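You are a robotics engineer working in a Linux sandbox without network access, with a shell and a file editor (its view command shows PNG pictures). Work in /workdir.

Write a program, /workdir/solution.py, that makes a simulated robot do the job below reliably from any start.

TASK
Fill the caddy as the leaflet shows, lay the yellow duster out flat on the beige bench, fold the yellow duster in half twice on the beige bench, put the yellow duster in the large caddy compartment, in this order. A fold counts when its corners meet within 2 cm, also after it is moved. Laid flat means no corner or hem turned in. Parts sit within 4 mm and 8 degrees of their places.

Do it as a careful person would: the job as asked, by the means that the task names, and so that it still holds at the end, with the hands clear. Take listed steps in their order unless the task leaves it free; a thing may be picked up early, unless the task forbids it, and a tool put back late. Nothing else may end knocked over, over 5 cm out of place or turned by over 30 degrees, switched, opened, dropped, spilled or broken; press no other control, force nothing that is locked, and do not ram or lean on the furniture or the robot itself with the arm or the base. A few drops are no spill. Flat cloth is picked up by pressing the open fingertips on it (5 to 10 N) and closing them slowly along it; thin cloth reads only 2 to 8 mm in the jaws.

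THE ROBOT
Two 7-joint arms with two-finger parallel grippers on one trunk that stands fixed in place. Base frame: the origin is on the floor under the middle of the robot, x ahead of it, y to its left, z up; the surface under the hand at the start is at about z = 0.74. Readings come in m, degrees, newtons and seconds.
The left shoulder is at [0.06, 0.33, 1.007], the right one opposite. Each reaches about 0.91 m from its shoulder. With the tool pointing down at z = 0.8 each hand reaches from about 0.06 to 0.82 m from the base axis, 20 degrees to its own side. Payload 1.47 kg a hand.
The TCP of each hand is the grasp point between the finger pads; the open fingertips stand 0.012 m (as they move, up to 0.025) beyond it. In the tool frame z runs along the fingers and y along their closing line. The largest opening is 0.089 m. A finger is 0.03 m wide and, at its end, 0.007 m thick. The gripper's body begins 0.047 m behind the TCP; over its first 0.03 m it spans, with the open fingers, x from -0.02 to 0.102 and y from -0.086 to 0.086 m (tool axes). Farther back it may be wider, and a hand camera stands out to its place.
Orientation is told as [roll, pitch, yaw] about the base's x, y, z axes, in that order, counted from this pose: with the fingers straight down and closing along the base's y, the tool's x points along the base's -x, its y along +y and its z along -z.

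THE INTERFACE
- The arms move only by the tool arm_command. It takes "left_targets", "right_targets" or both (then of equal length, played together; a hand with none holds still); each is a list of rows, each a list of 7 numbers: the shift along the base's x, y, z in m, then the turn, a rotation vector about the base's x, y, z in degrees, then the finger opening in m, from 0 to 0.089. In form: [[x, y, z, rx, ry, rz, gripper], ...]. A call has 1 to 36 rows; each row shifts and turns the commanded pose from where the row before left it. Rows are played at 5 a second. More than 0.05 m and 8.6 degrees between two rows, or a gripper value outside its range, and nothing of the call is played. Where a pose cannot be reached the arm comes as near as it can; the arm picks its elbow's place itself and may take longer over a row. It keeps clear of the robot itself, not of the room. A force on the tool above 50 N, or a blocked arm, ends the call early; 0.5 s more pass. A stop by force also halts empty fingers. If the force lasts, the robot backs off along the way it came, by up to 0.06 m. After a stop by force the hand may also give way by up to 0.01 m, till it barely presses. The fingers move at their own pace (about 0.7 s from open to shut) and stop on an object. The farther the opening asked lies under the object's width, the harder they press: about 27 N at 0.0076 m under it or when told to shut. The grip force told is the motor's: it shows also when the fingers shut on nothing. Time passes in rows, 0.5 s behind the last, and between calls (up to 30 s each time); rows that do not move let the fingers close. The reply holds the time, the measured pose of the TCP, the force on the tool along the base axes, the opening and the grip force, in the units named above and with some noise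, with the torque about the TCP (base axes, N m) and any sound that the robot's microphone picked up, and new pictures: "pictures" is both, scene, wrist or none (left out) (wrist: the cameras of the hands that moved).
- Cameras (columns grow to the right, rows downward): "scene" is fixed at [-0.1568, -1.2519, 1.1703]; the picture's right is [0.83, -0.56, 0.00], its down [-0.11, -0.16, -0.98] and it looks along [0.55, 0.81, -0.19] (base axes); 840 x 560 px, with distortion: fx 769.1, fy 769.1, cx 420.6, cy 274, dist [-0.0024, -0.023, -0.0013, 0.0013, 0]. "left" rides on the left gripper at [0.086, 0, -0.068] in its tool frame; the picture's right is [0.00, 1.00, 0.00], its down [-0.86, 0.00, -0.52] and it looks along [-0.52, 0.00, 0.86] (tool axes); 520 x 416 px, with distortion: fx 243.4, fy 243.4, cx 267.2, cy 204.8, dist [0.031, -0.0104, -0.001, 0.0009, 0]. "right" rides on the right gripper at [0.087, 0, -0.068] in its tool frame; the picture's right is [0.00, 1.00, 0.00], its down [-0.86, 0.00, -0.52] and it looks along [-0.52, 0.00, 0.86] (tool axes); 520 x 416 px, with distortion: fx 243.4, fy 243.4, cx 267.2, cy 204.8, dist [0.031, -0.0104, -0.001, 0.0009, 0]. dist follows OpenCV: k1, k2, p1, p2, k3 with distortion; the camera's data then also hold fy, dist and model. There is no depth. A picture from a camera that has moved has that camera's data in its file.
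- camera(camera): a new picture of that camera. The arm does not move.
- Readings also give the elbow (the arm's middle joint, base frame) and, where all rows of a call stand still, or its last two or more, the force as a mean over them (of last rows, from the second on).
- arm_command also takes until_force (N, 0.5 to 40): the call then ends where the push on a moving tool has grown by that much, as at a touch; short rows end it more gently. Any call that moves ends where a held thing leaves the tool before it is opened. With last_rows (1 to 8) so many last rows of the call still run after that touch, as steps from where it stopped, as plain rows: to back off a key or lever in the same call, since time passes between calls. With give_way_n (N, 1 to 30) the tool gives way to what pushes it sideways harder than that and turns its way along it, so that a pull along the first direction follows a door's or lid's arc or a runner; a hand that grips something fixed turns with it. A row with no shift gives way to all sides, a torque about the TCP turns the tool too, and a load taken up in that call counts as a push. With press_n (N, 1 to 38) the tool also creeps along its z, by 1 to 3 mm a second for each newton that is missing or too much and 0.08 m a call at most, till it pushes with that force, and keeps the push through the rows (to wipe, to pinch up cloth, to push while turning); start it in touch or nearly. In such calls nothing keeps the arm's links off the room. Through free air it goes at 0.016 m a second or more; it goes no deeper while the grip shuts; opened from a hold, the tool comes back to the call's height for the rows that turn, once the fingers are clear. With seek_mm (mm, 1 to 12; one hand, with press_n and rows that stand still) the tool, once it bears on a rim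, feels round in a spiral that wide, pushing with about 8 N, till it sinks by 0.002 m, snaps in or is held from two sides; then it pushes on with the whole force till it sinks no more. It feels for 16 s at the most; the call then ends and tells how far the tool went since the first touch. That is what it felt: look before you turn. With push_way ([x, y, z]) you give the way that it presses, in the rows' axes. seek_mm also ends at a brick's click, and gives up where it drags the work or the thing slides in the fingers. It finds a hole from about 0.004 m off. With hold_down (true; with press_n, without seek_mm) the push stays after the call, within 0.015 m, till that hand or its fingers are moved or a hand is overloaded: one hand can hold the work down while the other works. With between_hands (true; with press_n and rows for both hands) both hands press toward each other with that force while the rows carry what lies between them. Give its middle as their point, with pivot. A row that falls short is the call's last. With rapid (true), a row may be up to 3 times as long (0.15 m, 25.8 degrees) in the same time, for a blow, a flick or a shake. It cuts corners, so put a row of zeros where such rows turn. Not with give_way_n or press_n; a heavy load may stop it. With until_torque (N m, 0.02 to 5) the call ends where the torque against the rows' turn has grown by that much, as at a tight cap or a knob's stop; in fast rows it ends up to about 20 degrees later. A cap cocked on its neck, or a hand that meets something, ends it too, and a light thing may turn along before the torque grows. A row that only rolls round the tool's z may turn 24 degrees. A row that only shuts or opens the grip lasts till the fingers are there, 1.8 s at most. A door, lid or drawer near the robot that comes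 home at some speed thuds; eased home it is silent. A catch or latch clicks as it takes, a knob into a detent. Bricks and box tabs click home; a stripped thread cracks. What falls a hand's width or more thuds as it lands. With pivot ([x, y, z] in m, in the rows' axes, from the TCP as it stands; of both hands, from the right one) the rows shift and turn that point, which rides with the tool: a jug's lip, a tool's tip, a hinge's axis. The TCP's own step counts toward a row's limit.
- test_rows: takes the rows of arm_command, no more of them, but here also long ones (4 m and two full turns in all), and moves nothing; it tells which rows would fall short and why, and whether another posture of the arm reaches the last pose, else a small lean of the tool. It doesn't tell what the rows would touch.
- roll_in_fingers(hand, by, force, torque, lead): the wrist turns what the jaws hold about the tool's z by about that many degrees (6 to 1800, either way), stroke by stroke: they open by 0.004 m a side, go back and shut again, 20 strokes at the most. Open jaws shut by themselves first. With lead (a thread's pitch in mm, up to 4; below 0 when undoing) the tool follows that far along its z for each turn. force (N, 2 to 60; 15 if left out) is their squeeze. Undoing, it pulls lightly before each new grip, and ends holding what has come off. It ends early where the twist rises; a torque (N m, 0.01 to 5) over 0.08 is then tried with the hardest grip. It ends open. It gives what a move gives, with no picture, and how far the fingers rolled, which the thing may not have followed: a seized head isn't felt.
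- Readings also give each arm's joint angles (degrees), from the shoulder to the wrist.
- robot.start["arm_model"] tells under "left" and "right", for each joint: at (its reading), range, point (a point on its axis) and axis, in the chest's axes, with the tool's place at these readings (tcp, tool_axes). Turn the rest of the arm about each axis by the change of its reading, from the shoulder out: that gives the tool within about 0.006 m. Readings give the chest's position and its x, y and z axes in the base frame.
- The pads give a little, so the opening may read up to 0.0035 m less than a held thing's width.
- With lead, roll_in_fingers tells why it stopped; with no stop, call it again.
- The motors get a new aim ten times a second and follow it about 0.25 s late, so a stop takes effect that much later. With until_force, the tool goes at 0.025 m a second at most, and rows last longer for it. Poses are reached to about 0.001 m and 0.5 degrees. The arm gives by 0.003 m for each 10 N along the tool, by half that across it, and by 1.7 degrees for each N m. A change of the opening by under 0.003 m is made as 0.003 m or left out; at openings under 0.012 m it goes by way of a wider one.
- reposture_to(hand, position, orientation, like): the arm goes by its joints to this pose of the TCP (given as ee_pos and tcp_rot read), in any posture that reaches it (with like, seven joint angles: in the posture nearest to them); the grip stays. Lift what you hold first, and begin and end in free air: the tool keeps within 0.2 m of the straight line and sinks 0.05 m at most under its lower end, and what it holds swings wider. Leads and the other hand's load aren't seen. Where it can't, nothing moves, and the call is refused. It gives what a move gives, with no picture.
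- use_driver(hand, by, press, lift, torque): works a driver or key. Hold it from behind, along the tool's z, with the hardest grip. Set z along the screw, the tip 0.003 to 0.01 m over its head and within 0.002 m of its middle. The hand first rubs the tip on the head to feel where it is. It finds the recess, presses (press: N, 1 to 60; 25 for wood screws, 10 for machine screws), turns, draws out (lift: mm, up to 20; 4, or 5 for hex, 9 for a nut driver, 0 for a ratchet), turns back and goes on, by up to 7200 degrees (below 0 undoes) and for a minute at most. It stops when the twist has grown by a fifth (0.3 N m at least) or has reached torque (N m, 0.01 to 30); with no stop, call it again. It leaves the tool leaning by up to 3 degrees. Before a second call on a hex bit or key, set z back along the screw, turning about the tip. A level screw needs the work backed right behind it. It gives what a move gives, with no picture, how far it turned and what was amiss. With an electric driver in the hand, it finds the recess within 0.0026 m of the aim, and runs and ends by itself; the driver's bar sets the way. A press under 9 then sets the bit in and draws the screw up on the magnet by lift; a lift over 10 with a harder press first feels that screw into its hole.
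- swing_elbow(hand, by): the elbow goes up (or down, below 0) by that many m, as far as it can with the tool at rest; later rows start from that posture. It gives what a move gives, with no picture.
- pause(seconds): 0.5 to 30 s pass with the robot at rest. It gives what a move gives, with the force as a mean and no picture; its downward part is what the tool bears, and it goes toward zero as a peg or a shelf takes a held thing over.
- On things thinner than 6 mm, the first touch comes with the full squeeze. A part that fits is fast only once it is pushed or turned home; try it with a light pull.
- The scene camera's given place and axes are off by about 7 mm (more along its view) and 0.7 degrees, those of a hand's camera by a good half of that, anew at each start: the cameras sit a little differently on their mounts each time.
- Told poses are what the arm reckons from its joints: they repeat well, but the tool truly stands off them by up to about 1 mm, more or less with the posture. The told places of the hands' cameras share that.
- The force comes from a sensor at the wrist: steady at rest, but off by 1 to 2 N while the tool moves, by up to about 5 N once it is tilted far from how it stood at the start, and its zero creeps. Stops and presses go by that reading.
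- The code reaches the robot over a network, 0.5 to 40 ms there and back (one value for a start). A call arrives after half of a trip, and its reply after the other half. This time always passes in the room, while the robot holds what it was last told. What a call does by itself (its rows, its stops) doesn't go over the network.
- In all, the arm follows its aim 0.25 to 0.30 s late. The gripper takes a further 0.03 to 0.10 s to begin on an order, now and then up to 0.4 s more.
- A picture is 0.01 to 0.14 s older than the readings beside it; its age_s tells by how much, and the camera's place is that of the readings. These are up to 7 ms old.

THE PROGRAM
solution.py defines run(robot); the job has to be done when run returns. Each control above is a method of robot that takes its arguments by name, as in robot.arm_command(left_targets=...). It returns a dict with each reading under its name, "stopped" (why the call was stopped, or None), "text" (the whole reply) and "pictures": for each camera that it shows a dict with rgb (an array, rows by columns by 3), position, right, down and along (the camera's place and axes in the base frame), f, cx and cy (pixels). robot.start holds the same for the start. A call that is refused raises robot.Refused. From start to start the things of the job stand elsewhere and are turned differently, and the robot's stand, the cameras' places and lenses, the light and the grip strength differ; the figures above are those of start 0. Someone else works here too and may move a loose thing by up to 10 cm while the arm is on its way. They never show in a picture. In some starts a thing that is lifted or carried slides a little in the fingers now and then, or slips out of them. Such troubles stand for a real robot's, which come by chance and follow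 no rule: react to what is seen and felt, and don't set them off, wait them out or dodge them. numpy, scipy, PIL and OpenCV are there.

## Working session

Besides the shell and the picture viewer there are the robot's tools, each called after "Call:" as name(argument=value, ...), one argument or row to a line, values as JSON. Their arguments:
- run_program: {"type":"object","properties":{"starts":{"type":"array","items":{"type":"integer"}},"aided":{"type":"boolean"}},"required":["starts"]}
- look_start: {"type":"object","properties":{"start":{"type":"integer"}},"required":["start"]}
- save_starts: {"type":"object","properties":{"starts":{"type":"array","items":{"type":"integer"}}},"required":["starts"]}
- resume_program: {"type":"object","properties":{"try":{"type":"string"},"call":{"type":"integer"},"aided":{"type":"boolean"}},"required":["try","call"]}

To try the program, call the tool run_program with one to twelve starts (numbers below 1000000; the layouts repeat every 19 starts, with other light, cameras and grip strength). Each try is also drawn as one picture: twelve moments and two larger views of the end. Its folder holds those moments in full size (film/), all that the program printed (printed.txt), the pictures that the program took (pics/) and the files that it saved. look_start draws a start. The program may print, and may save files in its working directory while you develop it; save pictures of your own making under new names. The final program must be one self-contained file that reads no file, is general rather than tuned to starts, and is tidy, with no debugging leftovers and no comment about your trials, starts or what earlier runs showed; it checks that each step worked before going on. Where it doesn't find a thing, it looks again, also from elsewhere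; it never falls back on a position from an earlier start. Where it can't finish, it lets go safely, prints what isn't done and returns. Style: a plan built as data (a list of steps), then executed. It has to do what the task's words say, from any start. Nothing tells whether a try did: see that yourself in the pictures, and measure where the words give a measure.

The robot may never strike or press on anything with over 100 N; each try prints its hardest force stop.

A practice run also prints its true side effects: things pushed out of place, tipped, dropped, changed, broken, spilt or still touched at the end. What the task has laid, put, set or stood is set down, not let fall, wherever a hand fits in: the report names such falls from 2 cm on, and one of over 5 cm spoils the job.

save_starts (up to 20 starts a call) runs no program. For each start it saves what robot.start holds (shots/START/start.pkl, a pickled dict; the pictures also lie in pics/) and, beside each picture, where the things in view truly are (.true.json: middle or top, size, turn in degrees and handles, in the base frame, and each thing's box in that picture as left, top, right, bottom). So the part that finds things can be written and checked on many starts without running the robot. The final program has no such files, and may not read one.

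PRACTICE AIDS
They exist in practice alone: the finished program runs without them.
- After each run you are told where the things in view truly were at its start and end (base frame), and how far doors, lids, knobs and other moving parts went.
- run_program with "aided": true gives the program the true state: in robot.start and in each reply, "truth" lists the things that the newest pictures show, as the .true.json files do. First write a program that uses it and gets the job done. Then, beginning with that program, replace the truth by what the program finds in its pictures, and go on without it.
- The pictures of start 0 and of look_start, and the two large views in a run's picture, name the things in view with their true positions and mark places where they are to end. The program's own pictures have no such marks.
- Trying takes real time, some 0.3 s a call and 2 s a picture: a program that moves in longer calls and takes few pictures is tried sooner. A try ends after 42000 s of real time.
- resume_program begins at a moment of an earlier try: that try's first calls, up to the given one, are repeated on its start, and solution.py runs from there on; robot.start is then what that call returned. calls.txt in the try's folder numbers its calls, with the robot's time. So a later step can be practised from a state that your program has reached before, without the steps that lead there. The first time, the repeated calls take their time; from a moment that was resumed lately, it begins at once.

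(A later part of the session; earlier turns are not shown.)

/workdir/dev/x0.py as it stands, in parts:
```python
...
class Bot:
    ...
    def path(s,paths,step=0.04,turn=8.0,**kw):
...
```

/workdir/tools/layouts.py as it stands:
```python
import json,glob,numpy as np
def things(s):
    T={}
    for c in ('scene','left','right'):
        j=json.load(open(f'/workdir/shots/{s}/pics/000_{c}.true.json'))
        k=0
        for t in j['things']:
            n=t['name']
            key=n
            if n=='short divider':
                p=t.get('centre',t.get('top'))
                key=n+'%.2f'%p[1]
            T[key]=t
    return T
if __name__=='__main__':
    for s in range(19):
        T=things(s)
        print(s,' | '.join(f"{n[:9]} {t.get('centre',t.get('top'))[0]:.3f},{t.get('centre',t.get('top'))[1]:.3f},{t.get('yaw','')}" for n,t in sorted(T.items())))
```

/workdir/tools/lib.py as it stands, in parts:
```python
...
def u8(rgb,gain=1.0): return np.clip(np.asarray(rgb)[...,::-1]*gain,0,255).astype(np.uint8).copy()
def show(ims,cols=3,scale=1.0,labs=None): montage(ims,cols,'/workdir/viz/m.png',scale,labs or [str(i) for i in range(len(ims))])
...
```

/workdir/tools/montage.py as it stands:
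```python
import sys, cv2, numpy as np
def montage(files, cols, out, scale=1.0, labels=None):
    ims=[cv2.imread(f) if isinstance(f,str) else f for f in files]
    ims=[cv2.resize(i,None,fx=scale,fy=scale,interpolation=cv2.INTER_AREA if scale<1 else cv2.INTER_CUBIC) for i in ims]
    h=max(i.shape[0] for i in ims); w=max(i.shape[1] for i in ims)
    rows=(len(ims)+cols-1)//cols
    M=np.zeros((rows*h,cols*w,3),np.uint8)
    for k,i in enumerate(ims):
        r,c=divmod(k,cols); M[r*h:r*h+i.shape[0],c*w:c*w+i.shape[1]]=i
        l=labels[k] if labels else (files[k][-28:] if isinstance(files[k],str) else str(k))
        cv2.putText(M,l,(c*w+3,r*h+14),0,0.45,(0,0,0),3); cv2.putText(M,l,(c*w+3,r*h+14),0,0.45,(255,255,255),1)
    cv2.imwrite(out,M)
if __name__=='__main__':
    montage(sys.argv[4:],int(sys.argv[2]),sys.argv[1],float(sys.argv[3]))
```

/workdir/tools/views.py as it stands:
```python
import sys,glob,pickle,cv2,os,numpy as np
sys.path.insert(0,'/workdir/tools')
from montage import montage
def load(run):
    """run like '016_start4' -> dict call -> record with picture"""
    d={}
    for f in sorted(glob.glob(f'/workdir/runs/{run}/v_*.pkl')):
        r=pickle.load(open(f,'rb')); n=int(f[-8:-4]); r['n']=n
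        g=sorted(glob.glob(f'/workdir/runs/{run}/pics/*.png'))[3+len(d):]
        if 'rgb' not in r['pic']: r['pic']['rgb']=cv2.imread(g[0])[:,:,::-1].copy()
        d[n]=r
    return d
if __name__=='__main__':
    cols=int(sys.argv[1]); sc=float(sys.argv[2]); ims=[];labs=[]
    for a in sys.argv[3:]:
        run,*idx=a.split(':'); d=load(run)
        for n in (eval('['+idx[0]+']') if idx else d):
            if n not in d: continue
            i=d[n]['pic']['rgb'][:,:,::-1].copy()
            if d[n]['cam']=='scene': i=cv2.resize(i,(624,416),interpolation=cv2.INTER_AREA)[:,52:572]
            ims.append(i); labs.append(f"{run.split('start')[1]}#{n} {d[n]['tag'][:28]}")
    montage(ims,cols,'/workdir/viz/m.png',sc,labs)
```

```bash
cd /workdir && cat > /tmp/v.py <<'E'
import sys; sys.path.insert(0,'/workdir/tools')
from lib import *
fs=sorted(glob.glob('/workdir/runs/082_start301/v_*.pkl'))[-20:]
ims=[];labs=[]
for f in fs:
    r=pickle.load(open(f,'rb'))
    if 'see' in r['tag'] or 'unmoved' in r['tag']:
        ims.append(u8(r['pic']['rgb'])[20:330,70:460]); labs.append(f[-8:-4]+r['tag'][:14])
show(ims[-12:],4,1.0,labs[-12:])
E
python /tmp/v.py
```

```text
(no output)
```

View /workdir/viz/m.png

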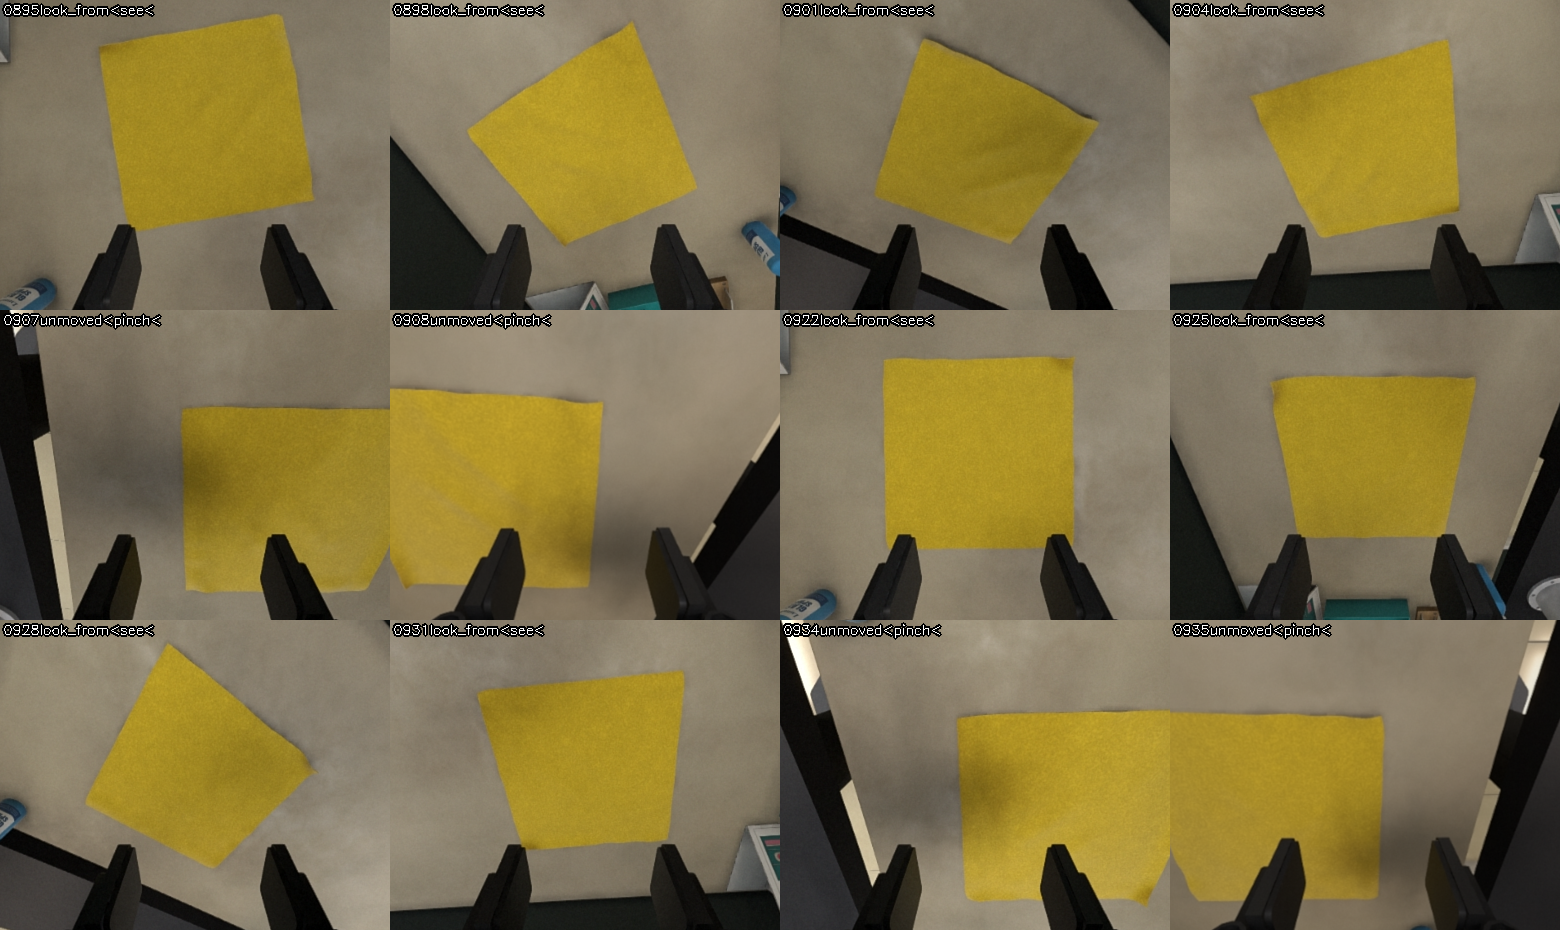

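```bash
cd /workdir && ls src dev tools | head -80 && wc -l src/*.py && cat src/00*.py src/10*.py src/20*.py
```

```text
dev:
arm.py
c.py
d.py
e.py
explore_base.py
f.py
g.py
k.py
r.py
s.py
wrap.py
x0.py

src:
00_head.py
10_hands.py
20_view.py
30_things.py
35_fallen.py
40_grips.py
45_rescue.py
50_scene.py
60_caddy.py
70_sheet.py
80_duster.py
90_plan.py

tools:
b.sh
both.py
bott.py
casts.py
chain.py
chamf.py
chamf2.py
chamf3.py
chamf4.py
cloth.py
drops.py
final.sh
flat.py
hand.py
jaws.py
last.sh
layouts.py
lib.py
lines.py
loc.py
montage.py
names.py
peeks.py
plans.py
q.py
r.sh
reach.py
resc.py
s.sh
shots.py
sub.py
surv.py
views.py
   189 src/00_head.py
   247 src/10_hands.py
    88 src/20_view.py
   214 src/30_things.py
   110 src/35_fallen.py
   110 src/40_grips.py
   218 src/45_rescue.py
   221 src/50_scene.py
   376 src/60_caddy.py
   176 src/70_sheet.py
   451 src/80_duster.py
    49 src/90_plan.py
  2449 total
"""Fill a cleaning caddy, then spread, fold and stow a duster, with two arms and their hand cameras."""
import copy
import math
from dataclasses import dataclass, replace
from functools import partial
from itertools import permutations, product
from typing import Callable

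import cv2
import numpy as np
from scipy import ndimage
from scipy.optimize import least_squares
from scipy.spatial import ConvexHull, cKDTree
from scipy.spatial.transform import Rotation

LEFT, RIGHT = HANDS = ("left", "right")
SHOULDER = {LEFT: np.array([0.06, 0.33, 1.007]), RIGHT: np.array([0.06, -0.33, 1.007])}
TOOL_DOWN = np.diag([-1.0, 1.0, -1.0])
CAMERA_IN_TOOL = np.array([0.086, 0.0, -0.068])
CAMERA_TILT = 31.0
OPEN = 0.089
AHEAD, ACROSS, UP = np.eye(3)

BENCH = 0.74
BEIGE = np.array([1.08, 1.0, 0.82])
CADDY_HALF = np.array([0.103, 0.153])
CADDY_FLOOR = BENCH + 0.003
CADDY_RIM = BENCH + 0.05
CLEAR = BENCH + 0.21


class Trouble(Exception):
    """A step could not be done."""


class Lost(Trouble):
    """A part is not where it was thought to be, in the hand or on the bench."""


# ---------------------------------------------------------------- geometry

def vec(*values):
    return np.array(values, float)


def at(point, z):
    return vec(point[0], point[1], z)


def heading(degrees):
    return vec(math.cos(math.radians(degrees)), math.sin(math.radians(degrees)), 0.0)


def bearing(vector):
    return math.degrees(math.atan2(vector[1], vector[0]))


def level(vector):
    """The horizontal unit vector along the given one."""
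    return at(vector, 0.0) / max(math.hypot(vector[0], vector[1]), 1e-9)


def left_of(vector):
    return vec(-vector[1], vector[0], 0.0)


def norm(vector):
    return float(np.linalg.norm(vector))


def wrap(degrees, period=360.0):
    return (degrees + period / 2) % period - period / 2


def turn(vector):
    return Rotation.from_rotvec(vector, degrees=True).as_matrix()


def tool(yaw, pitch=0.0, roll=0.0):
    """The tool's axes; the camera is on the side opposite to the yaw's heading."""
    return Rotation.from_euler("xyz", [roll, pitch, yaw], degrees=True).as_matrix() @ TOOL_DOWN


def leaning(yaw, lean):
    return turn(at(lean, 0.0)) @ tool(yaw)


def yaw_and_lean(axes):
    back = -axes[:, 2]
    lean = level(np.cross(UP, back)) * math.degrees(math.atan2(math.hypot(back[0], back[1]), back[2]))
    return bearing(-(turn(-lean) @ axes)[:, 0]), lean


def tip_length(opening):
    """How far the fingertips stand beyond the TCP."""
    return math.sqrt(0.055 ** 2 - (opening / 2 - 0.009) ** 2) - 0.030


def box(xs, ys, zs):
    return np.array([(x, y, z) for x in xs for y in ys for z in zs], float)


def rings(*profile, count=24):
    """Points on circles about the z axis, each given by its radius and its height over the bench."""
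    return np.array([heading(angle) * radius + UP * (BENCH + height)
                     for radius, height in profile for angle in np.arange(count) * 360 / count])


def gripper_blocks(opening):
    """Blocks in the tool's frame that hold the pads, fingers, knuckles and links, the body, wrist and camera."""
    pad, finger, knuckle = opening / 2 + vec(0.007, 0.012, 0.032)
    link, tip = opening * 0.4 + 0.051, tip_length(opening)
    return np.array([[(-0.016, 0.016), (-pad, pad), (-0.02, tip)],
                     [(-0.016, 0.016), (-finger, finger), (-0.02, tip - 0.009)],
                     [(-0.016, 0.016), (-knuckle, knuckle), (-0.035, -0.01)],
                     [(-0.016, 0.016), (-link, link), (-0.1, -0.03)],
                     [(-0.03, 0.03), (-0.054, 0.054), (-0.1, -0.045)],
                     [(-0.053, 0.04), (-0.05, 0.05), (-0.2, -0.085)],
                     [(0.03, 0.108), (-0.013, 0.013), (-0.125, -0.058)]])


def finger_parts(opening):
    """The corners, in the tool's frame, of what the hand's camera sees of both fingers."""
    parts = []
    for (xs, (_, outer), zs), inner in zip(gripper_blocks(opening), vec(0.5, 0.5, 0.5, 0.25) * opening):
        parts += [box(xs, (side * inner, side * outer), zs) for side in (-1, 1)]
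    return parts


def gripper_corners(place, axes, opening):
    return np.concatenate([box(*block) for block in gripper_blocks(opening)]) @ axes.T + place


def gripper_gaps(place, axes, opening, points, first_block=0):
    """Each point's distance from the gripper."""
    blocks, local = gripper_blocks(opening)[first_block:], ((points - place) @ axes)[:, None]
    beyond = np.maximum(blocks[:, :, 0] - local, local - blocks[:, :, 1])
    return (np.linalg.norm(np.maximum(beyond, 0), axis=2) + np.minimum(beyond.max(2), 0)).min(1)


@dataclass
class Pose:
    """A place and a turn on the bench, or so much above it."""
    x: float
    y: float
    yaw: float
    lift: float = 0.0

    @property
    def centre(self):
        return vec(self.x, self.y, self.lift)

    @property
    def axes(self):
        return turn(UP * self.yaw)

    def world(self, points):
        return np.asarray(points, float) @ self.axes.T + self.centre

    def local(self, points):
        return (np.asarray(points, float) - self.centre) @ self.axes

    def then(self, inner):
        """The pose on the bench of something given in this one's frame."""
        return Pose(*self.world(inner.centre)[:2], self.yaw + inner.yaw, self.lift + inner.lift)

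    def sees(self, other):
        """The other pose in this one's frame."""
        x, y, lift = self.local(other.centre)
        return Pose(x, y, wrap(other.yaw - self.yaw), lift)


@dataclass
class Lie:
    """Any place and turn of a thing: where its own point `own` is, and its axes."""
    middle: np.ndarray
    axes: np.ndarray
    own: np.ndarray

    @property
    def centre(self):
        return at(self.middle, 0.0)

    def world(self, points):
        return (points - self.own) @ self.axes.T + self.middle

    def shifted(self, shift):
        return replace(self, middle=self.middle + shift)


# ---------------------------------------------------------------- moving

class Arm:
    """The joints of one arm, to choose postures with the elbow upright and to foresee reach."""

    def __init__(self, hand, model, chest):
        self.hand = hand
        self.side = 1 if hand == LEFT else -1
        self.rest = np.array(model["at"], float)
        self.points = np.array([*model["point"], model["tcp"]], float) + chest
        self.spins = np.array(model["axis"], float)
        self.axes = np.array(model["tool_axes"], float).T

    def outward(self, place):
        return bearing(place - SHOULDER[self.hand])

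    def forward(self, joints):
        """The joints' places and the TCP, the joints' axes, and the tool's axes."""
        points, spins, axes = self.points.copy(), self.spins.copy(), np.eye(3)
        for k, own in enumerate(turn(self.spins * (joints - self.rest)[:, None])):
            spins[k] = axes @ self.spins[k]
            axes = axes @ own
            points[k + 1] = points[k] + axes @ (self.points[k + 1] - self.points[k])
        return points, spins, axes @ self.axes

    def solve(self, place, axes):
        """Joint angles for the pose, well within the joints' ends, or None."""
        out = self.outward(place - 0.25 * axes[:, 2])
        wrist = (yaw_and_lean(axes)[0] - out) % 360 - 180
        joints, free = vec(-self.side * out, 10, 0, 105, 0, 65, self.side * wrist), [0, 1, 3, 4, 5, 6]
        for _ in range(25):
            points, spins, now = self.forward(joints)
            error = np.concatenate([place - points[7], 0.3 * Rotation.from_matrix(axes @ now.T).as_rotvec()])
            if norm(error) < 1e-4:
                fine = joints[3] > 42 and joints[3] < 170 and joints[5] > 12 and abs(joints[6]) < 165
                return joints if fine and abs(joints[4]) < 90 else None
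            slopes = np.hstack([np.cross(spins, points[7] - points[:7]), 0.3 * spins])[free].T
            change = np.degrees(np.linalg.solve(slopes.T @ slopes + 2e-5 * np.eye(6), slopes.T @ error))
            joints[free] += change * min(1.0, 25 / np.abs(change).max())
        return None

    def leftmost(self, joints):
        """How far the housings of the elbow and the wrist stand out along y."""
        points, spins, _ = self.forward(joints)
        return max(points[k, 1] + length * spins[k, 1] + radius * math.sqrt(max(1 - spins[k, 1] ** 2, 0))
                   for k, length, radius in ((3, 0.13, 0.045), (5, 0.088, 0.035)))


@dataclass
class Aim:
    """A waypoint of one hand; what is left out stays as it is."""
    place: np.ndarray = None
    axes: np.ndarray = None
    opening: float = None


class Hands:
    """Both arms: their latest readings, their moves and their cameras."""

    def __init__(self, robot):
        self.robot = robot
        self.reading = robot.start
        self.arm = {hand: Arm(hand, robot.start["arm_model"][hand], robot.start["chest position"]) for hand in HANDS}
        self.aim = {hand: Aim(self.place(hand), self.axes(hand), OPEN) for hand in HANDS}
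        self.mount = {hand: np.zeros(6) for hand in HANDS}
        self.gains = {hand: np.ones(3) for hand in HANDS}
        self.wall = SHOULDER[LEFT][1] + 0.2

    def place(self, hand):
        return np.array(self.reading[hand + "_ee_pos"], float)

    def axes(self, hand):
        roll, pitch, yaw = self.reading[hand + "_tcp_rot"]
        return tool(yaw, pitch, roll)

    def force(self, hand):
        return np.array(self.reading.get(hand + "_mean force", self.reading[hand + "_wrist_force"]), float)

    def width(self, hand):
        return self.reading[hand + "_grip_width"]

    def squeeze(self, hand):
        return self.reading[hand + "_grip_force"]

    def joints(self, hand):
        return np.array(self.reading[hand + "_joint angles"], float)

    def plan(self, paths, step, spin):
        """Rows along the waypoints. The wrist turns the way that keeps the camera from facing its shoulder."""
        rows, state = {hand: [] for hand in paths}, {}
        for hand in paths:
            yaw, lean = yaw_and_lean(self.aim[hand].axes)
            wound = self.arm[hand].outward(self.place(hand)) + 180 + self.arm[hand].side * self.joints(hand)[6]
            state[hand] = (self.aim[hand].place, wound + wrap(yaw - wound), lean, self.aim[hand].opening)
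        for aims in zip(*paths.values()):
            before, count = dict(state), 1
            for hand, aim in zip(paths, aims):
                place, yaw, lean, opening = state[hand]
                place = place if aim.place is None else aim.place
                if aim.axes is not None:
                    (yaw, lean), out = yaw_and_lean(aim.axes), self.arm[hand].outward(place)
                    yaw = out + (yaw - out) % 360
                state[hand] = (place, yaw, lean, opening if aim.opening is None else aim.opening)
                angle = math.hypot(yaw - before[hand][1], norm(lean - before[hand][2]))
                count = max(count, math.ceil(max(norm(place - before[hand][0]) / step, angle / spin) - 1e-6))
            for hand in paths:
                (start, yaw0, lean0, _), (place, yaw, lean, opening) = before[hand], state[hand]
                stages = [leaning(yaw0 + (yaw - yaw0) * k, lean0 + (lean - lean0) * k)
                          for k in np.linspace(0, 1, count + 1)]
                for last, following in zip(stages, stages[1:]):
                    twist = Rotation.from_matrix(following @ last.T).as_rotvec(degrees=True)
                    rows[hand].append([float(value) for value in (*(place - start) / count, *twist, opening)])
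        return rows

    def note_aim(self, hand, place, axes, opening):
        """Keeps track of the commanded pose, from which rows count; the readings take out its drift."""
        shift, twist = self.place(hand) - place, Rotation.from_matrix(self.axes(hand) @ axes.T).as_rotvec(degrees=True)
        trust = 1.0 if norm(shift) > 0.002 or norm(twist) > 1.0 else 0.3
        self.aim[hand] = Aim(place + trust * shift, turn(trust * twist) @ axes, opening)

    def play(self, rows, **options):
        """Plays the rows; tells whether all of them were played."""
        for first in range(0, len(next(iter(rows.values()))), 36):
            parts = {hand: its_rows[first:first + 36] for hand, its_rows in rows.items()}
            self.reading = self.robot.arm_command(**{hand + "_targets": parts[hand] for hand in parts}, **options)
            for hand, part in parts.items():
                passed = [(self.aim[hand].place, self.aim[hand].axes)]
                for row in np.repeat(part, 10, 0) / 10:
                    passed.append((passed[-1][0] + row[:3], turn(row[3:6]) @ passed[-1][1]))
                if self.reading["stopped"]:
                    passed.sort(key=lambda pose: -norm(pose[0] - self.place(hand)))
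                self.note_aim(hand, *passed[-1], part[-1][6])
            if self.reading["stopped"] or "out of reach" in self.reading["text"]:
                return False
        return True

    def move(self, paths, step=0.04, spin=8.0, **options):
        return self.play(self.plan(paths, step, spin), **options)

    def go(self, hand, *aims, **options):
        return self.move({hand: aims}, **options)

    def shift(self, hand, offset, **options):
        return self.go(hand, Aim(self.aim[hand].place + offset), **options)

    def wait(self, hands, rows=2):
        return self.move({hand: [Aim()] * rows for hand in hands})

    def grip(self, hands, opening, rows=3):
        return self.move({hand: [Aim(opening=opening)] * rows for hand in hands})

    def wall_gap(self, hand, joints, opening):
        points, _, axes = self.arm[hand].forward(joints)
        return self.wall - max(self.arm[hand].leftmost(joints), gripper_corners(points[7], axes, opening)[:, 1].max())

    def posture(self, hand, place, axes, opening=OPEN):
        """Joint angles for the pose that keep the arm off the side wall, or None."""
        joints = self.arm[hand].solve(place, axes)
        return joints if joints is not None and self.wall_gap(hand, joints, opening) > 0 else None

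    def route(self, hand, start, goal, opening):
        """The postures to pass between two; near the side wall the arm first swings away from it."""
        for swing in range(0, 50, 5):
            legs = [joints + vec(swing, 0, 0, 0, 0, 0, 0) for joints in (start, goal)]
            if all(self.wall_gap(hand, between, opening) > 0 for between in np.linspace(*legs, 14)[1:-1]):
                break
        return [start, *legs, goal] if swing else [start, goal]

    def travel(self, hand, place, axes):
        """A long way through free air, by the joints; tells whether nothing stopped it."""
        goal = self.arm[hand].solve(place, axes)
        if goal is None:
            raise Trouble(f"the {hand} hand cannot reach {np.round(place, 2)}")
        for joints in self.route(hand, self.joints(hand), goal, self.aim[hand].opening)[1:]:
            points, _, its_axes = self.arm[hand].forward(joints)
            angles = Rotation.from_matrix(its_axes @ TOOL_DOWN).as_euler("xyz", degrees=True)
            try:
                self.reading = self.robot.reposture_to(hand=hand, position=points[7].tolist(),
                                                       orientation=angles.tolist(), like=joints.tolist())
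                self.note_aim(hand, points[7], its_axes, self.aim[hand].opening)
            except self.robot.Refused:
                self.go(hand, Aim(points[7], its_axes))
            if self.reading["stopped"]:
                return False
        return True

    def rise(self, hand, z=CLEAR):
        """Goes up to the height; where the arm is too short for that, it draws in on the way."""
        place, path = self.aim[hand].place, []
        for height in np.arange(z, place[2] + 0.004, -0.03)[::-1]:
            for _ in range(3):
                if self.arm[hand].solve(at(place, height), self.axes(hand)) is None and norm(place[:2]) > 0.6:
                    place = place + 0.01 * level(SHOULDER[hand] - place)
            path.append(Aim(at(place, height)))
        return not path or self.go(hand, *path)

    def come_down_to(self, hand, place, axes):
        """Travels at a clear height to above the pose, or as near to that as the arm reaches, and goes down to it."""
        over = at(place, max(place[2], CLEAR + 0.1 * (1 + axes[2, 2])))
        for _ in range(10):
            if self.arm[hand].solve(over, axes) is None:
                over = over + 0.01 * level(SHOULDER[hand] - place)
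        self.rise(hand)
        return self.travel(hand, over, axes) and (norm(over - place) < 0.001 or self.go(hand, Aim(place, axes)))

    def holds(self, hand):
        return self.width(hand) > 0.0015 and self.squeeze(hand) > 1.2

    def let_go(self, hand):
        """Sets down what the hand may hold, right under it, and opens it."""
        if self.holds(hand):
            self.go(hand, Aim(at(self.aim[hand].place, BENCH + 0.03)), step=0.004, until_force=3.0)
            self.grip([hand], min(self.width(hand) + 0.025, OPEN))

    def park(self, hand):
        self.rise(hand)
        self.travel(hand, SHOULDER[hand] + vec(0.33, -0.2 * (hand == RIGHT), 0.05), tool(180.0))

    def look(self, hand):
        fingers = [part @ self.axes(hand).T + self.place(hand) for part in finger_parts(self.width(hand))]
        return View(self.robot.camera(camera=hand)["pictures"][hand], self.mount[hand], self.gains[hand], fingers)

    def balance(self, hand, view, bench):
        """Takes the colour cast out of the camera's pictures, by points that mostly lie on bare bench."""
        pixels = view.project(bench)
        if view.shows(pixels).any():
            colour = np.median(view.sample(view.smooth, pixels)[view.shows(pixels)], 0)
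            self.gains[hand] *= BEIGE * colour[1] / colour

    def look_from(self, hand, place, axes):
        """A picture taken at rest with the tool at that pose."""
        self.rise(hand)
        self.travel(hand, place, axes)
        self.wait([hand], 1)
        return self.look(hand)

    def look_at(self, hand, target, yaw, slant, distance):
        """A picture of the target along about that heading and that far from straight down; None if out of reach."""
        for change, its_slant in product((0, 15, -15, 30, -30), np.radians((slant, slant - 8))):
            sight = heading(yaw + change) * math.sin(its_slant) - UP * math.cos(its_slant)
            axes = tool(yaw + change, max(CAMERA_TILT - 8 - slant, 0))
            place = target - distance * sight - axes @ CAMERA_IN_TOOL
            place = place - sight * max(CLEAR - place[2], 0) / -sight[2]
            if self.posture(hand, place, axes) is not None:
                return self.look_from(hand, place, axes)
        return None

# ---------------------------------------------------------------- pictures

class View:
    """A hand camera's picture; `mount` corrects the camera's told place (3 in m) and axes (3 in degrees)."""

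    def __init__(self, picture, mount, gains, fingers):
        self.picture = picture
        self.mount = mount
        self.rgb = np.float32(picture["rgb"] * gains)
        self.focal = vec(picture["f"], picture.get("fy", picture["f"]))
        self.middle = vec(picture["cx"], picture["cy"])
        self.dist = np.asarray(picture.get("dist", np.zeros(5)), float)
        self.size = vec(self.rgb.shape[1], self.rgb.shape[0])
        self.smooth = cv2.GaussianBlur(self.rgb, (0, 0), 0.8)
        self.light = self.smooth.mean(2)
        self.fingers = fingers
        self.blank([])

    def frame(self, mount=None):
        mount = self.mount if mount is None else mount
        axes = np.column_stack([self.picture[key] for key in ("right", "down", "along")])
        return self.picture["position"] + axes @ mount[:3], axes @ turn(mount[3:])

    @property
    def eye(self):
        return self.frame()[0]

    def project(self, points, mount=None):
        eye, axes = self.frame(mount)
        seen = (np.asarray(points) - eye) @ axes
        depth = np.maximum(seen[..., 2], 1e-3)
        x, y = np.clip(seen[..., 0] / depth, -2, 2), np.clip(seen[..., 1] / depth, -2, 2)
        k1, k2, p1, p2, k3 = self.dist
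        r2 = np.minimum(x * x + y * y, 3.0)
        gain = 1 + r2 * (k1 + r2 * (k2 + r2 * k3))
        bent = np.stack([x * gain + 2 * p1 * x * y + p2 * (r2 + 2 * x * x),
                         y * gain + 2 * p2 * x * y + p1 * (r2 + 2 * y * y)], -1)
        return bent * self.focal + self.middle

    def silhouette(self, bodies, margin):
        """The pixels that the bodies, each given by its points, cover or come near."""
        image = np.zeros(self.light.shape, np.uint8)
        for points in bodies:
            hull = cv2.convexHull(np.rint(self.project(points)).astype(np.int32))
            cv2.fillConvexPoly(image, hull, 1)
            cv2.polylines(image, [hull], True, 1, 2 * margin)
        return image > 0

    def blank(self, bodies):
        """Marks the gripper and the bodies as hiding what lies behind them."""
        self.clear = ~(self.silhouette(self.fingers, 7) | self.silhouette(bodies, 3))
        self.clear[int(0.89 * self.size[1]):] = False
        return self

    def without(self, bodies):
        return copy.copy(self).blank(bodies)

    def shows(self, pixels):
        """Which pixels lie in the picture, off the gripper and off what is blanked out."""
        return np.all((pixels >= 1) & (pixels <= self.size - 2), -1) & (self.sample(self.clear, pixels) > 0.5)

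    def share(self, colour):
        """For each pixel, from 0 to 1, how surely it has the colour."""
        return np.clip((self.smooth @ colour / (self.light + 12) - 0.1) / 0.14, 0, 1)

    def sample(self, image, pixels):
        flat = np.asarray(pixels, np.float32).reshape(-1, 2)
        padded = np.concatenate([flat, np.zeros((-len(flat) % 1000, 2), np.float32)]).reshape(-1, 1000, 2)
        values = cv2.remap(np.asarray(image, np.float32), padded, None, cv2.INTER_LINEAR)
        return values.reshape(-1, *image.shape[2:])[:len(flat)].reshape(*pixels.shape[:-1], *image.shape[2:])


def grid(centre, half, step, z):
    """Points on a level, indexed by x, then y."""
    xs = centre[0] + np.arange(-round(half[0] / step), round(half[0] / step) + 1) * step
    ys = centre[1] + np.arange(-round(half[1] / step), round(half[1] / step) + 1) * step
    x, y = np.meshgrid(xs, ys, indexing="ij")
    return np.stack([x, y, np.full_like(x, z)], -1)


def peak(profiles):
    """Where each row of values is highest, between the samples, and how high."""
    rows = np.arange(len(profiles))
    best = np.clip(np.argmax(profiles, 1), 1, profiles.shape[1] - 2)
    low, top, high = (profiles[rows, best + k] for k in (-1, 0, 1))
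    return best + np.clip((low - high) / np.minimum(2 * (low + high - 2 * top), -1e-6), -1, 1), top
```

```bash
cd /workdir && cat src/70*.py
```

```text
# ---------------------------------------------------------------- seeing the duster

SIDE = 0.3
STRIDE = 0.002


def yellowness(view, bare):
    """For each pixel, from 0 on the bench to 1 on the duster; `bare` are points that mostly lie on bare bench."""
    warm, blue = view.smooth[..., :2].mean(2), view.smooth[..., 2]
    pixels = view.project(bare)
    tints = view.sample(blue / (warm + 1), pixels)[view.shows(pixels) & (view.sample(warm, pixels) > 50)]
    tints = tints[(tints > 0.55) & (tints < 1.0)]
    expected = warm * (np.median(tints) if len(tints) else 0.75)
    return np.clip((expected - blue) / (expected + 10) / 0.6, 0, 1)


def line_through(points):
    """The middle of the points, their line's direction from first to last, and how far they stray from it."""
    middle = points.mean(0)
    _, spreads, axes = np.linalg.svd(points - middle, full_matrices=False)
    return middle, axes[0] * np.sign(axes[0] @ (points[-1] - points[0])), spreads[1] / math.sqrt(len(points))


def crossing(first, second):
    (start, along, _), (other, other_along, _) = first, second
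    return start + along * (left_of(other_along) @ (other - start)) / (left_of(other_along) @ along)


@dataclass
class Pinch:
    """Where a hand's fingertips are, and the tool's yaw: the pleat between them runs along it."""
    point: np.ndarray
    yaw: float

    def moved(self, offset):
        return Pinch(self.point + offset, self.yaw)


class Sheet:
    """The duster's outline, anticlockwise, with how far from flat on the bench each point of it is."""

    def __init__(self, views, centre, z=BENCH + 0.001):
        self.views, self.points = views, grid(centre, (0.32, 0.36), 0.001, z)
        shares = [self.yellow_in(view) for view in views]
        least, most = (np.nan_to_num(pick.reduce(shares)) for pick in (np.fmin, np.fmax))
        labels, _ = ndimage.label(ndimage.binary_opening(least > 0.5, iterations=2))
        sizes = np.bincount(labels.ravel(), minlength=2)[1:]
        self.area = sizes.max() * 1e-6
        if self.area < 0.004:
            return
        self.inside = ndimage.binary_fill_holes(ndimage.binary_dilation(labels == 1 + sizes.argmax(), iterations=4)
                                                & (least > 0.5))
        self.area, self.centre = self.inside.sum() * 1e-6, self.points[self.inside].mean(0)
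        self.trace()
        around = self.outline + 0.004 * self.outward
        self.whole = (np.any([view.shows(view.project(around)) for view in views], 0).all()
                      and np.isfinite(self.beside(least, [0.004])).all())
        self.raised = np.clip(self.beside(most - least, np.arange(-0.002, 0.02, 0.001)), 0, 1).sum(1) * 0.001
        self.disputed = self.points[most - least > 0.5]
        self.square_up()

    def yellow_in(self, view):
        """How yellow the view shows each point of the map; not a number where it is hidden or dark."""
        pixels = view.project(self.points)
        shown = view.shows(pixels) & (view.sample(view.light, pixels) > 25)
        return np.where(shown, view.sample(yellowness(view, self.points[::10, ::10]), pixels), np.nan)

    def still_in(self, view):
        """Whether the view shows the duster where it was."""
        return (self.yellow_in(view)[ndimage.binary_erosion(self.inside, iterations=9)] < 0.3).sum() < 300

    def ruffled(self):
        """The area of the thin shadows that a turned-in hem or corner throws on the duster's top."""
        inner, depths = ndimage.binary_erosion(self.inside, iterations=9), []
        nearest = tuple(ndimage.distance_transform_edt(~ndimage.binary_erosion(self.inside, iterations=5),
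                                                       return_distances=False, return_indices=True))
        for view in self.views:
            pixels = view.project(self.points + UP * 0.005)
            light = ndimage.gaussian_filter(np.log(view.sample(view.light, pixels) + 1)[nearest], 1.5)
            depths.append(np.where(view.shows(pixels), ndimage.black_tophat(light, 17), 0))
        return (np.median(depths, 0)[inner] > 0.05).sum() * 1e-6

    def curled(self):
        """The largest area about a corner on which the views disagree, as they do where it stands up."""
        return max((np.linalg.norm(self.disputed - corner, axis=1) < 0.03).sum() for corner in self.corners) * 1e-6

    def innermost(self):
        """Points on the duster, those first that lie farthest from its outline."""
        depths = ndimage.distance_transform_edt(self.inside)[::15, ::15]
        return self.points[::15, ::15][depths > 15][np.argsort(-depths[depths > 15])]

    def trace(self):
        contours, _ = cv2.findContours(self.inside.astype(np.uint8), cv2.RETR_EXTERNAL, cv2.CHAIN_APPROX_NONE)
        cells = max(contours, key=len)[:, 0]
        ring = ndimage.gaussian_filter1d(self.points[cells[:, 1], cells[:, 0]], 1.5, axis=0, mode="wrap")
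        ring = np.concatenate([ring, ring[:1]])
        run = np.concatenate([[0], np.cumsum(np.linalg.norm(np.diff(ring, axis=0), axis=1))])
        self.outline = np.column_stack([np.interp(np.arange(0, run[-1], STRIDE), run, axis) for axis in ring.T])
        along = np.roll(self.outline, -3, 0) - np.roll(self.outline, 3, 0)
        self.outward = np.cross(along, UP) / np.maximum(np.linalg.norm(along, axis=1, keepdims=True), 1e-9)

    def beside(self, image, offsets):
        """A map's values at those distances outside each point of the outline."""
        spots = self.outline[:, None] + self.outward[:, None] * np.asarray(offsets)[:, None]
        cells = (spots - self.points[0, 0])[..., :2] / 0.001
        return ndimage.map_coordinates(image, np.moveaxis(cells, -1, 0), order=1, cval=np.nan)

    def stretch(self, start, end):
        """The indices of the outline from one to the other."""
        return np.arange(start, start + (end - start) % len(self.outline) + 1) % len(self.outline)

    def spots(self):
        """Places on the outline, each with how much it looks like a true corner."""
        ring, arm = self.outline, round(0.024 / STRIDE)
        back, ahead = (np.roll(ring, side * arm, 0) - ring for side in (1, -1))
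        angles = np.degrees(np.arctan2(np.cross(ahead, back)[:, 2], (ahead * back).sum(1))) % 360
        sharp = (angles == ndimage.minimum_filter1d(angles, 2 * arm, mode="wrap")) & (angles < 135)
        spots = [(k, 0.0) for k in range(0, len(ring), arm) if 150 < angles[k] < 200]
        for k in np.flatnonzero(sharp):
            sides = self.stretch(k - 18, k - 3), self.stretch(k + 3, k + 18)
            before, after = (line_through(ring[side]) for side in sides)
            angle = math.degrees(math.acos(np.clip(-before[1] @ after[1], -1, 1)))
            blunt = norm(crossing(before, after) - ring[k]) if 30 < angle < 150 else 0.0
            raised = float(np.nanmean(self.raised[self.stretch(k - 15, k + 15)]))
            spots.append((int(k), 1 / (1 + ((angle - 90) / 18) ** 2 + (blunt / 0.006) ** 2 + (raised / 0.005) ** 2
                                       + ((before[2] + after[2]) / 0.0015) ** 2)))
        return spots

    def hem_pinch(self, index, way, inward):
        """The pinch so far inside the outline, with its yaw along the outline: anticlockwise for a way of 1."""
        behind, here, ahead = self.outline.take([index - 6 * way, index, index + 6 * way], 0, mode="wrap")
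        return Pinch(at(here + inward * way * left_of(level(ahead - behind)), BENCH), bearing(ahead - behind))

    def pairs(self, inward):
        """Pairs of pinches, those first that are likeliest to lie on one near hem; corners are left free to hang."""
        options = []
        for (start, merit), (end, other_merit) in permutations(self.spots(), 2):
            between, (first, second) = self.stretch(start, end), self.outline[[start, end]]
            apart = norm(second - first)
            if apart < 0.315 and len(between) * STRIDE < 0.33:
                score = merit + other_merit + 0.3 * np.mean(self.raised[between] < 0.004) + apart - first[0] - second[0]
                for inset in (25, 17, 9):
                    pair = (self.hem_pinch(start + inset * (merit > 0), 1, inward),
                            self.hem_pinch(end - inset * (other_merit > 0), -1, inward))
                    if norm(pair[0].point - pair[1].point) > 0.135:
                        options.append((score + 0.004 * inset, pair))
        return [pair for _, pair in sorted(options, key=lambda option: -option[0])]

    def square_up(self):
        """Fits four straight sides: their corners and lengths, the outline's worst stray and its bluntest corner."""
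        rough = cv2.boxPoints(cv2.minAreaRect(np.float32(self.outline[:, :2] * 1000))) / 1000
        ends = sorted(int(np.argmin(np.linalg.norm(self.outline[:, :2] - corner, axis=1))) for corner in rough)
        sides = [self.outline[self.stretch(start, end)] for start, end in zip(ends, np.roll(ends, -1))]
        self.corners, self.stray = self.outline[ends], 1.0
        if min(map(len, sides)) >= 20:
            lines = [line_through(side[3:-3]) for side in sides]
            self.corners = np.array([crossing(lines[k - 1], lines[k]) for k in range(4)])
            strays = [np.abs((side - middle) @ left_of(along)).max() for side, (middle, along, _) in zip(sides, lines)]
            self.stray = max(*strays, *np.linalg.norm(self.corners - self.outline[ends], axis=1) / 2)
        self.sides = np.linalg.norm(np.roll(self.corners, -1, 0) - self.corners, axis=1)
        self.blunt = np.linalg.norm(self.corners - self.outline[ends], axis=1).max()

    def measures(self, length, width, stray):
        """Whether the outline is a clean rectangle with sides within those bounds."""
        pairs = sorted(self.sides.reshape(2, 2).T, key=sum)
        return self.stray < stray and all(low < side < high for (low, high), pair in zip((width, length), pairs)
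                                          for side in pair)

    def side_facing(self, way):
        """The pose of the middle of the side that faces that way, with x across the duster, and the span across."""
        middles = (self.corners + np.roll(self.corners, -1, 0)) / 2
        spans = np.roll(middles, 2, 0) - middles
        k = np.argmin([level(span) @ way for span in spans])
        return Pose(*middles[k, :2], bearing(spans[k])), norm(spans[k])
```

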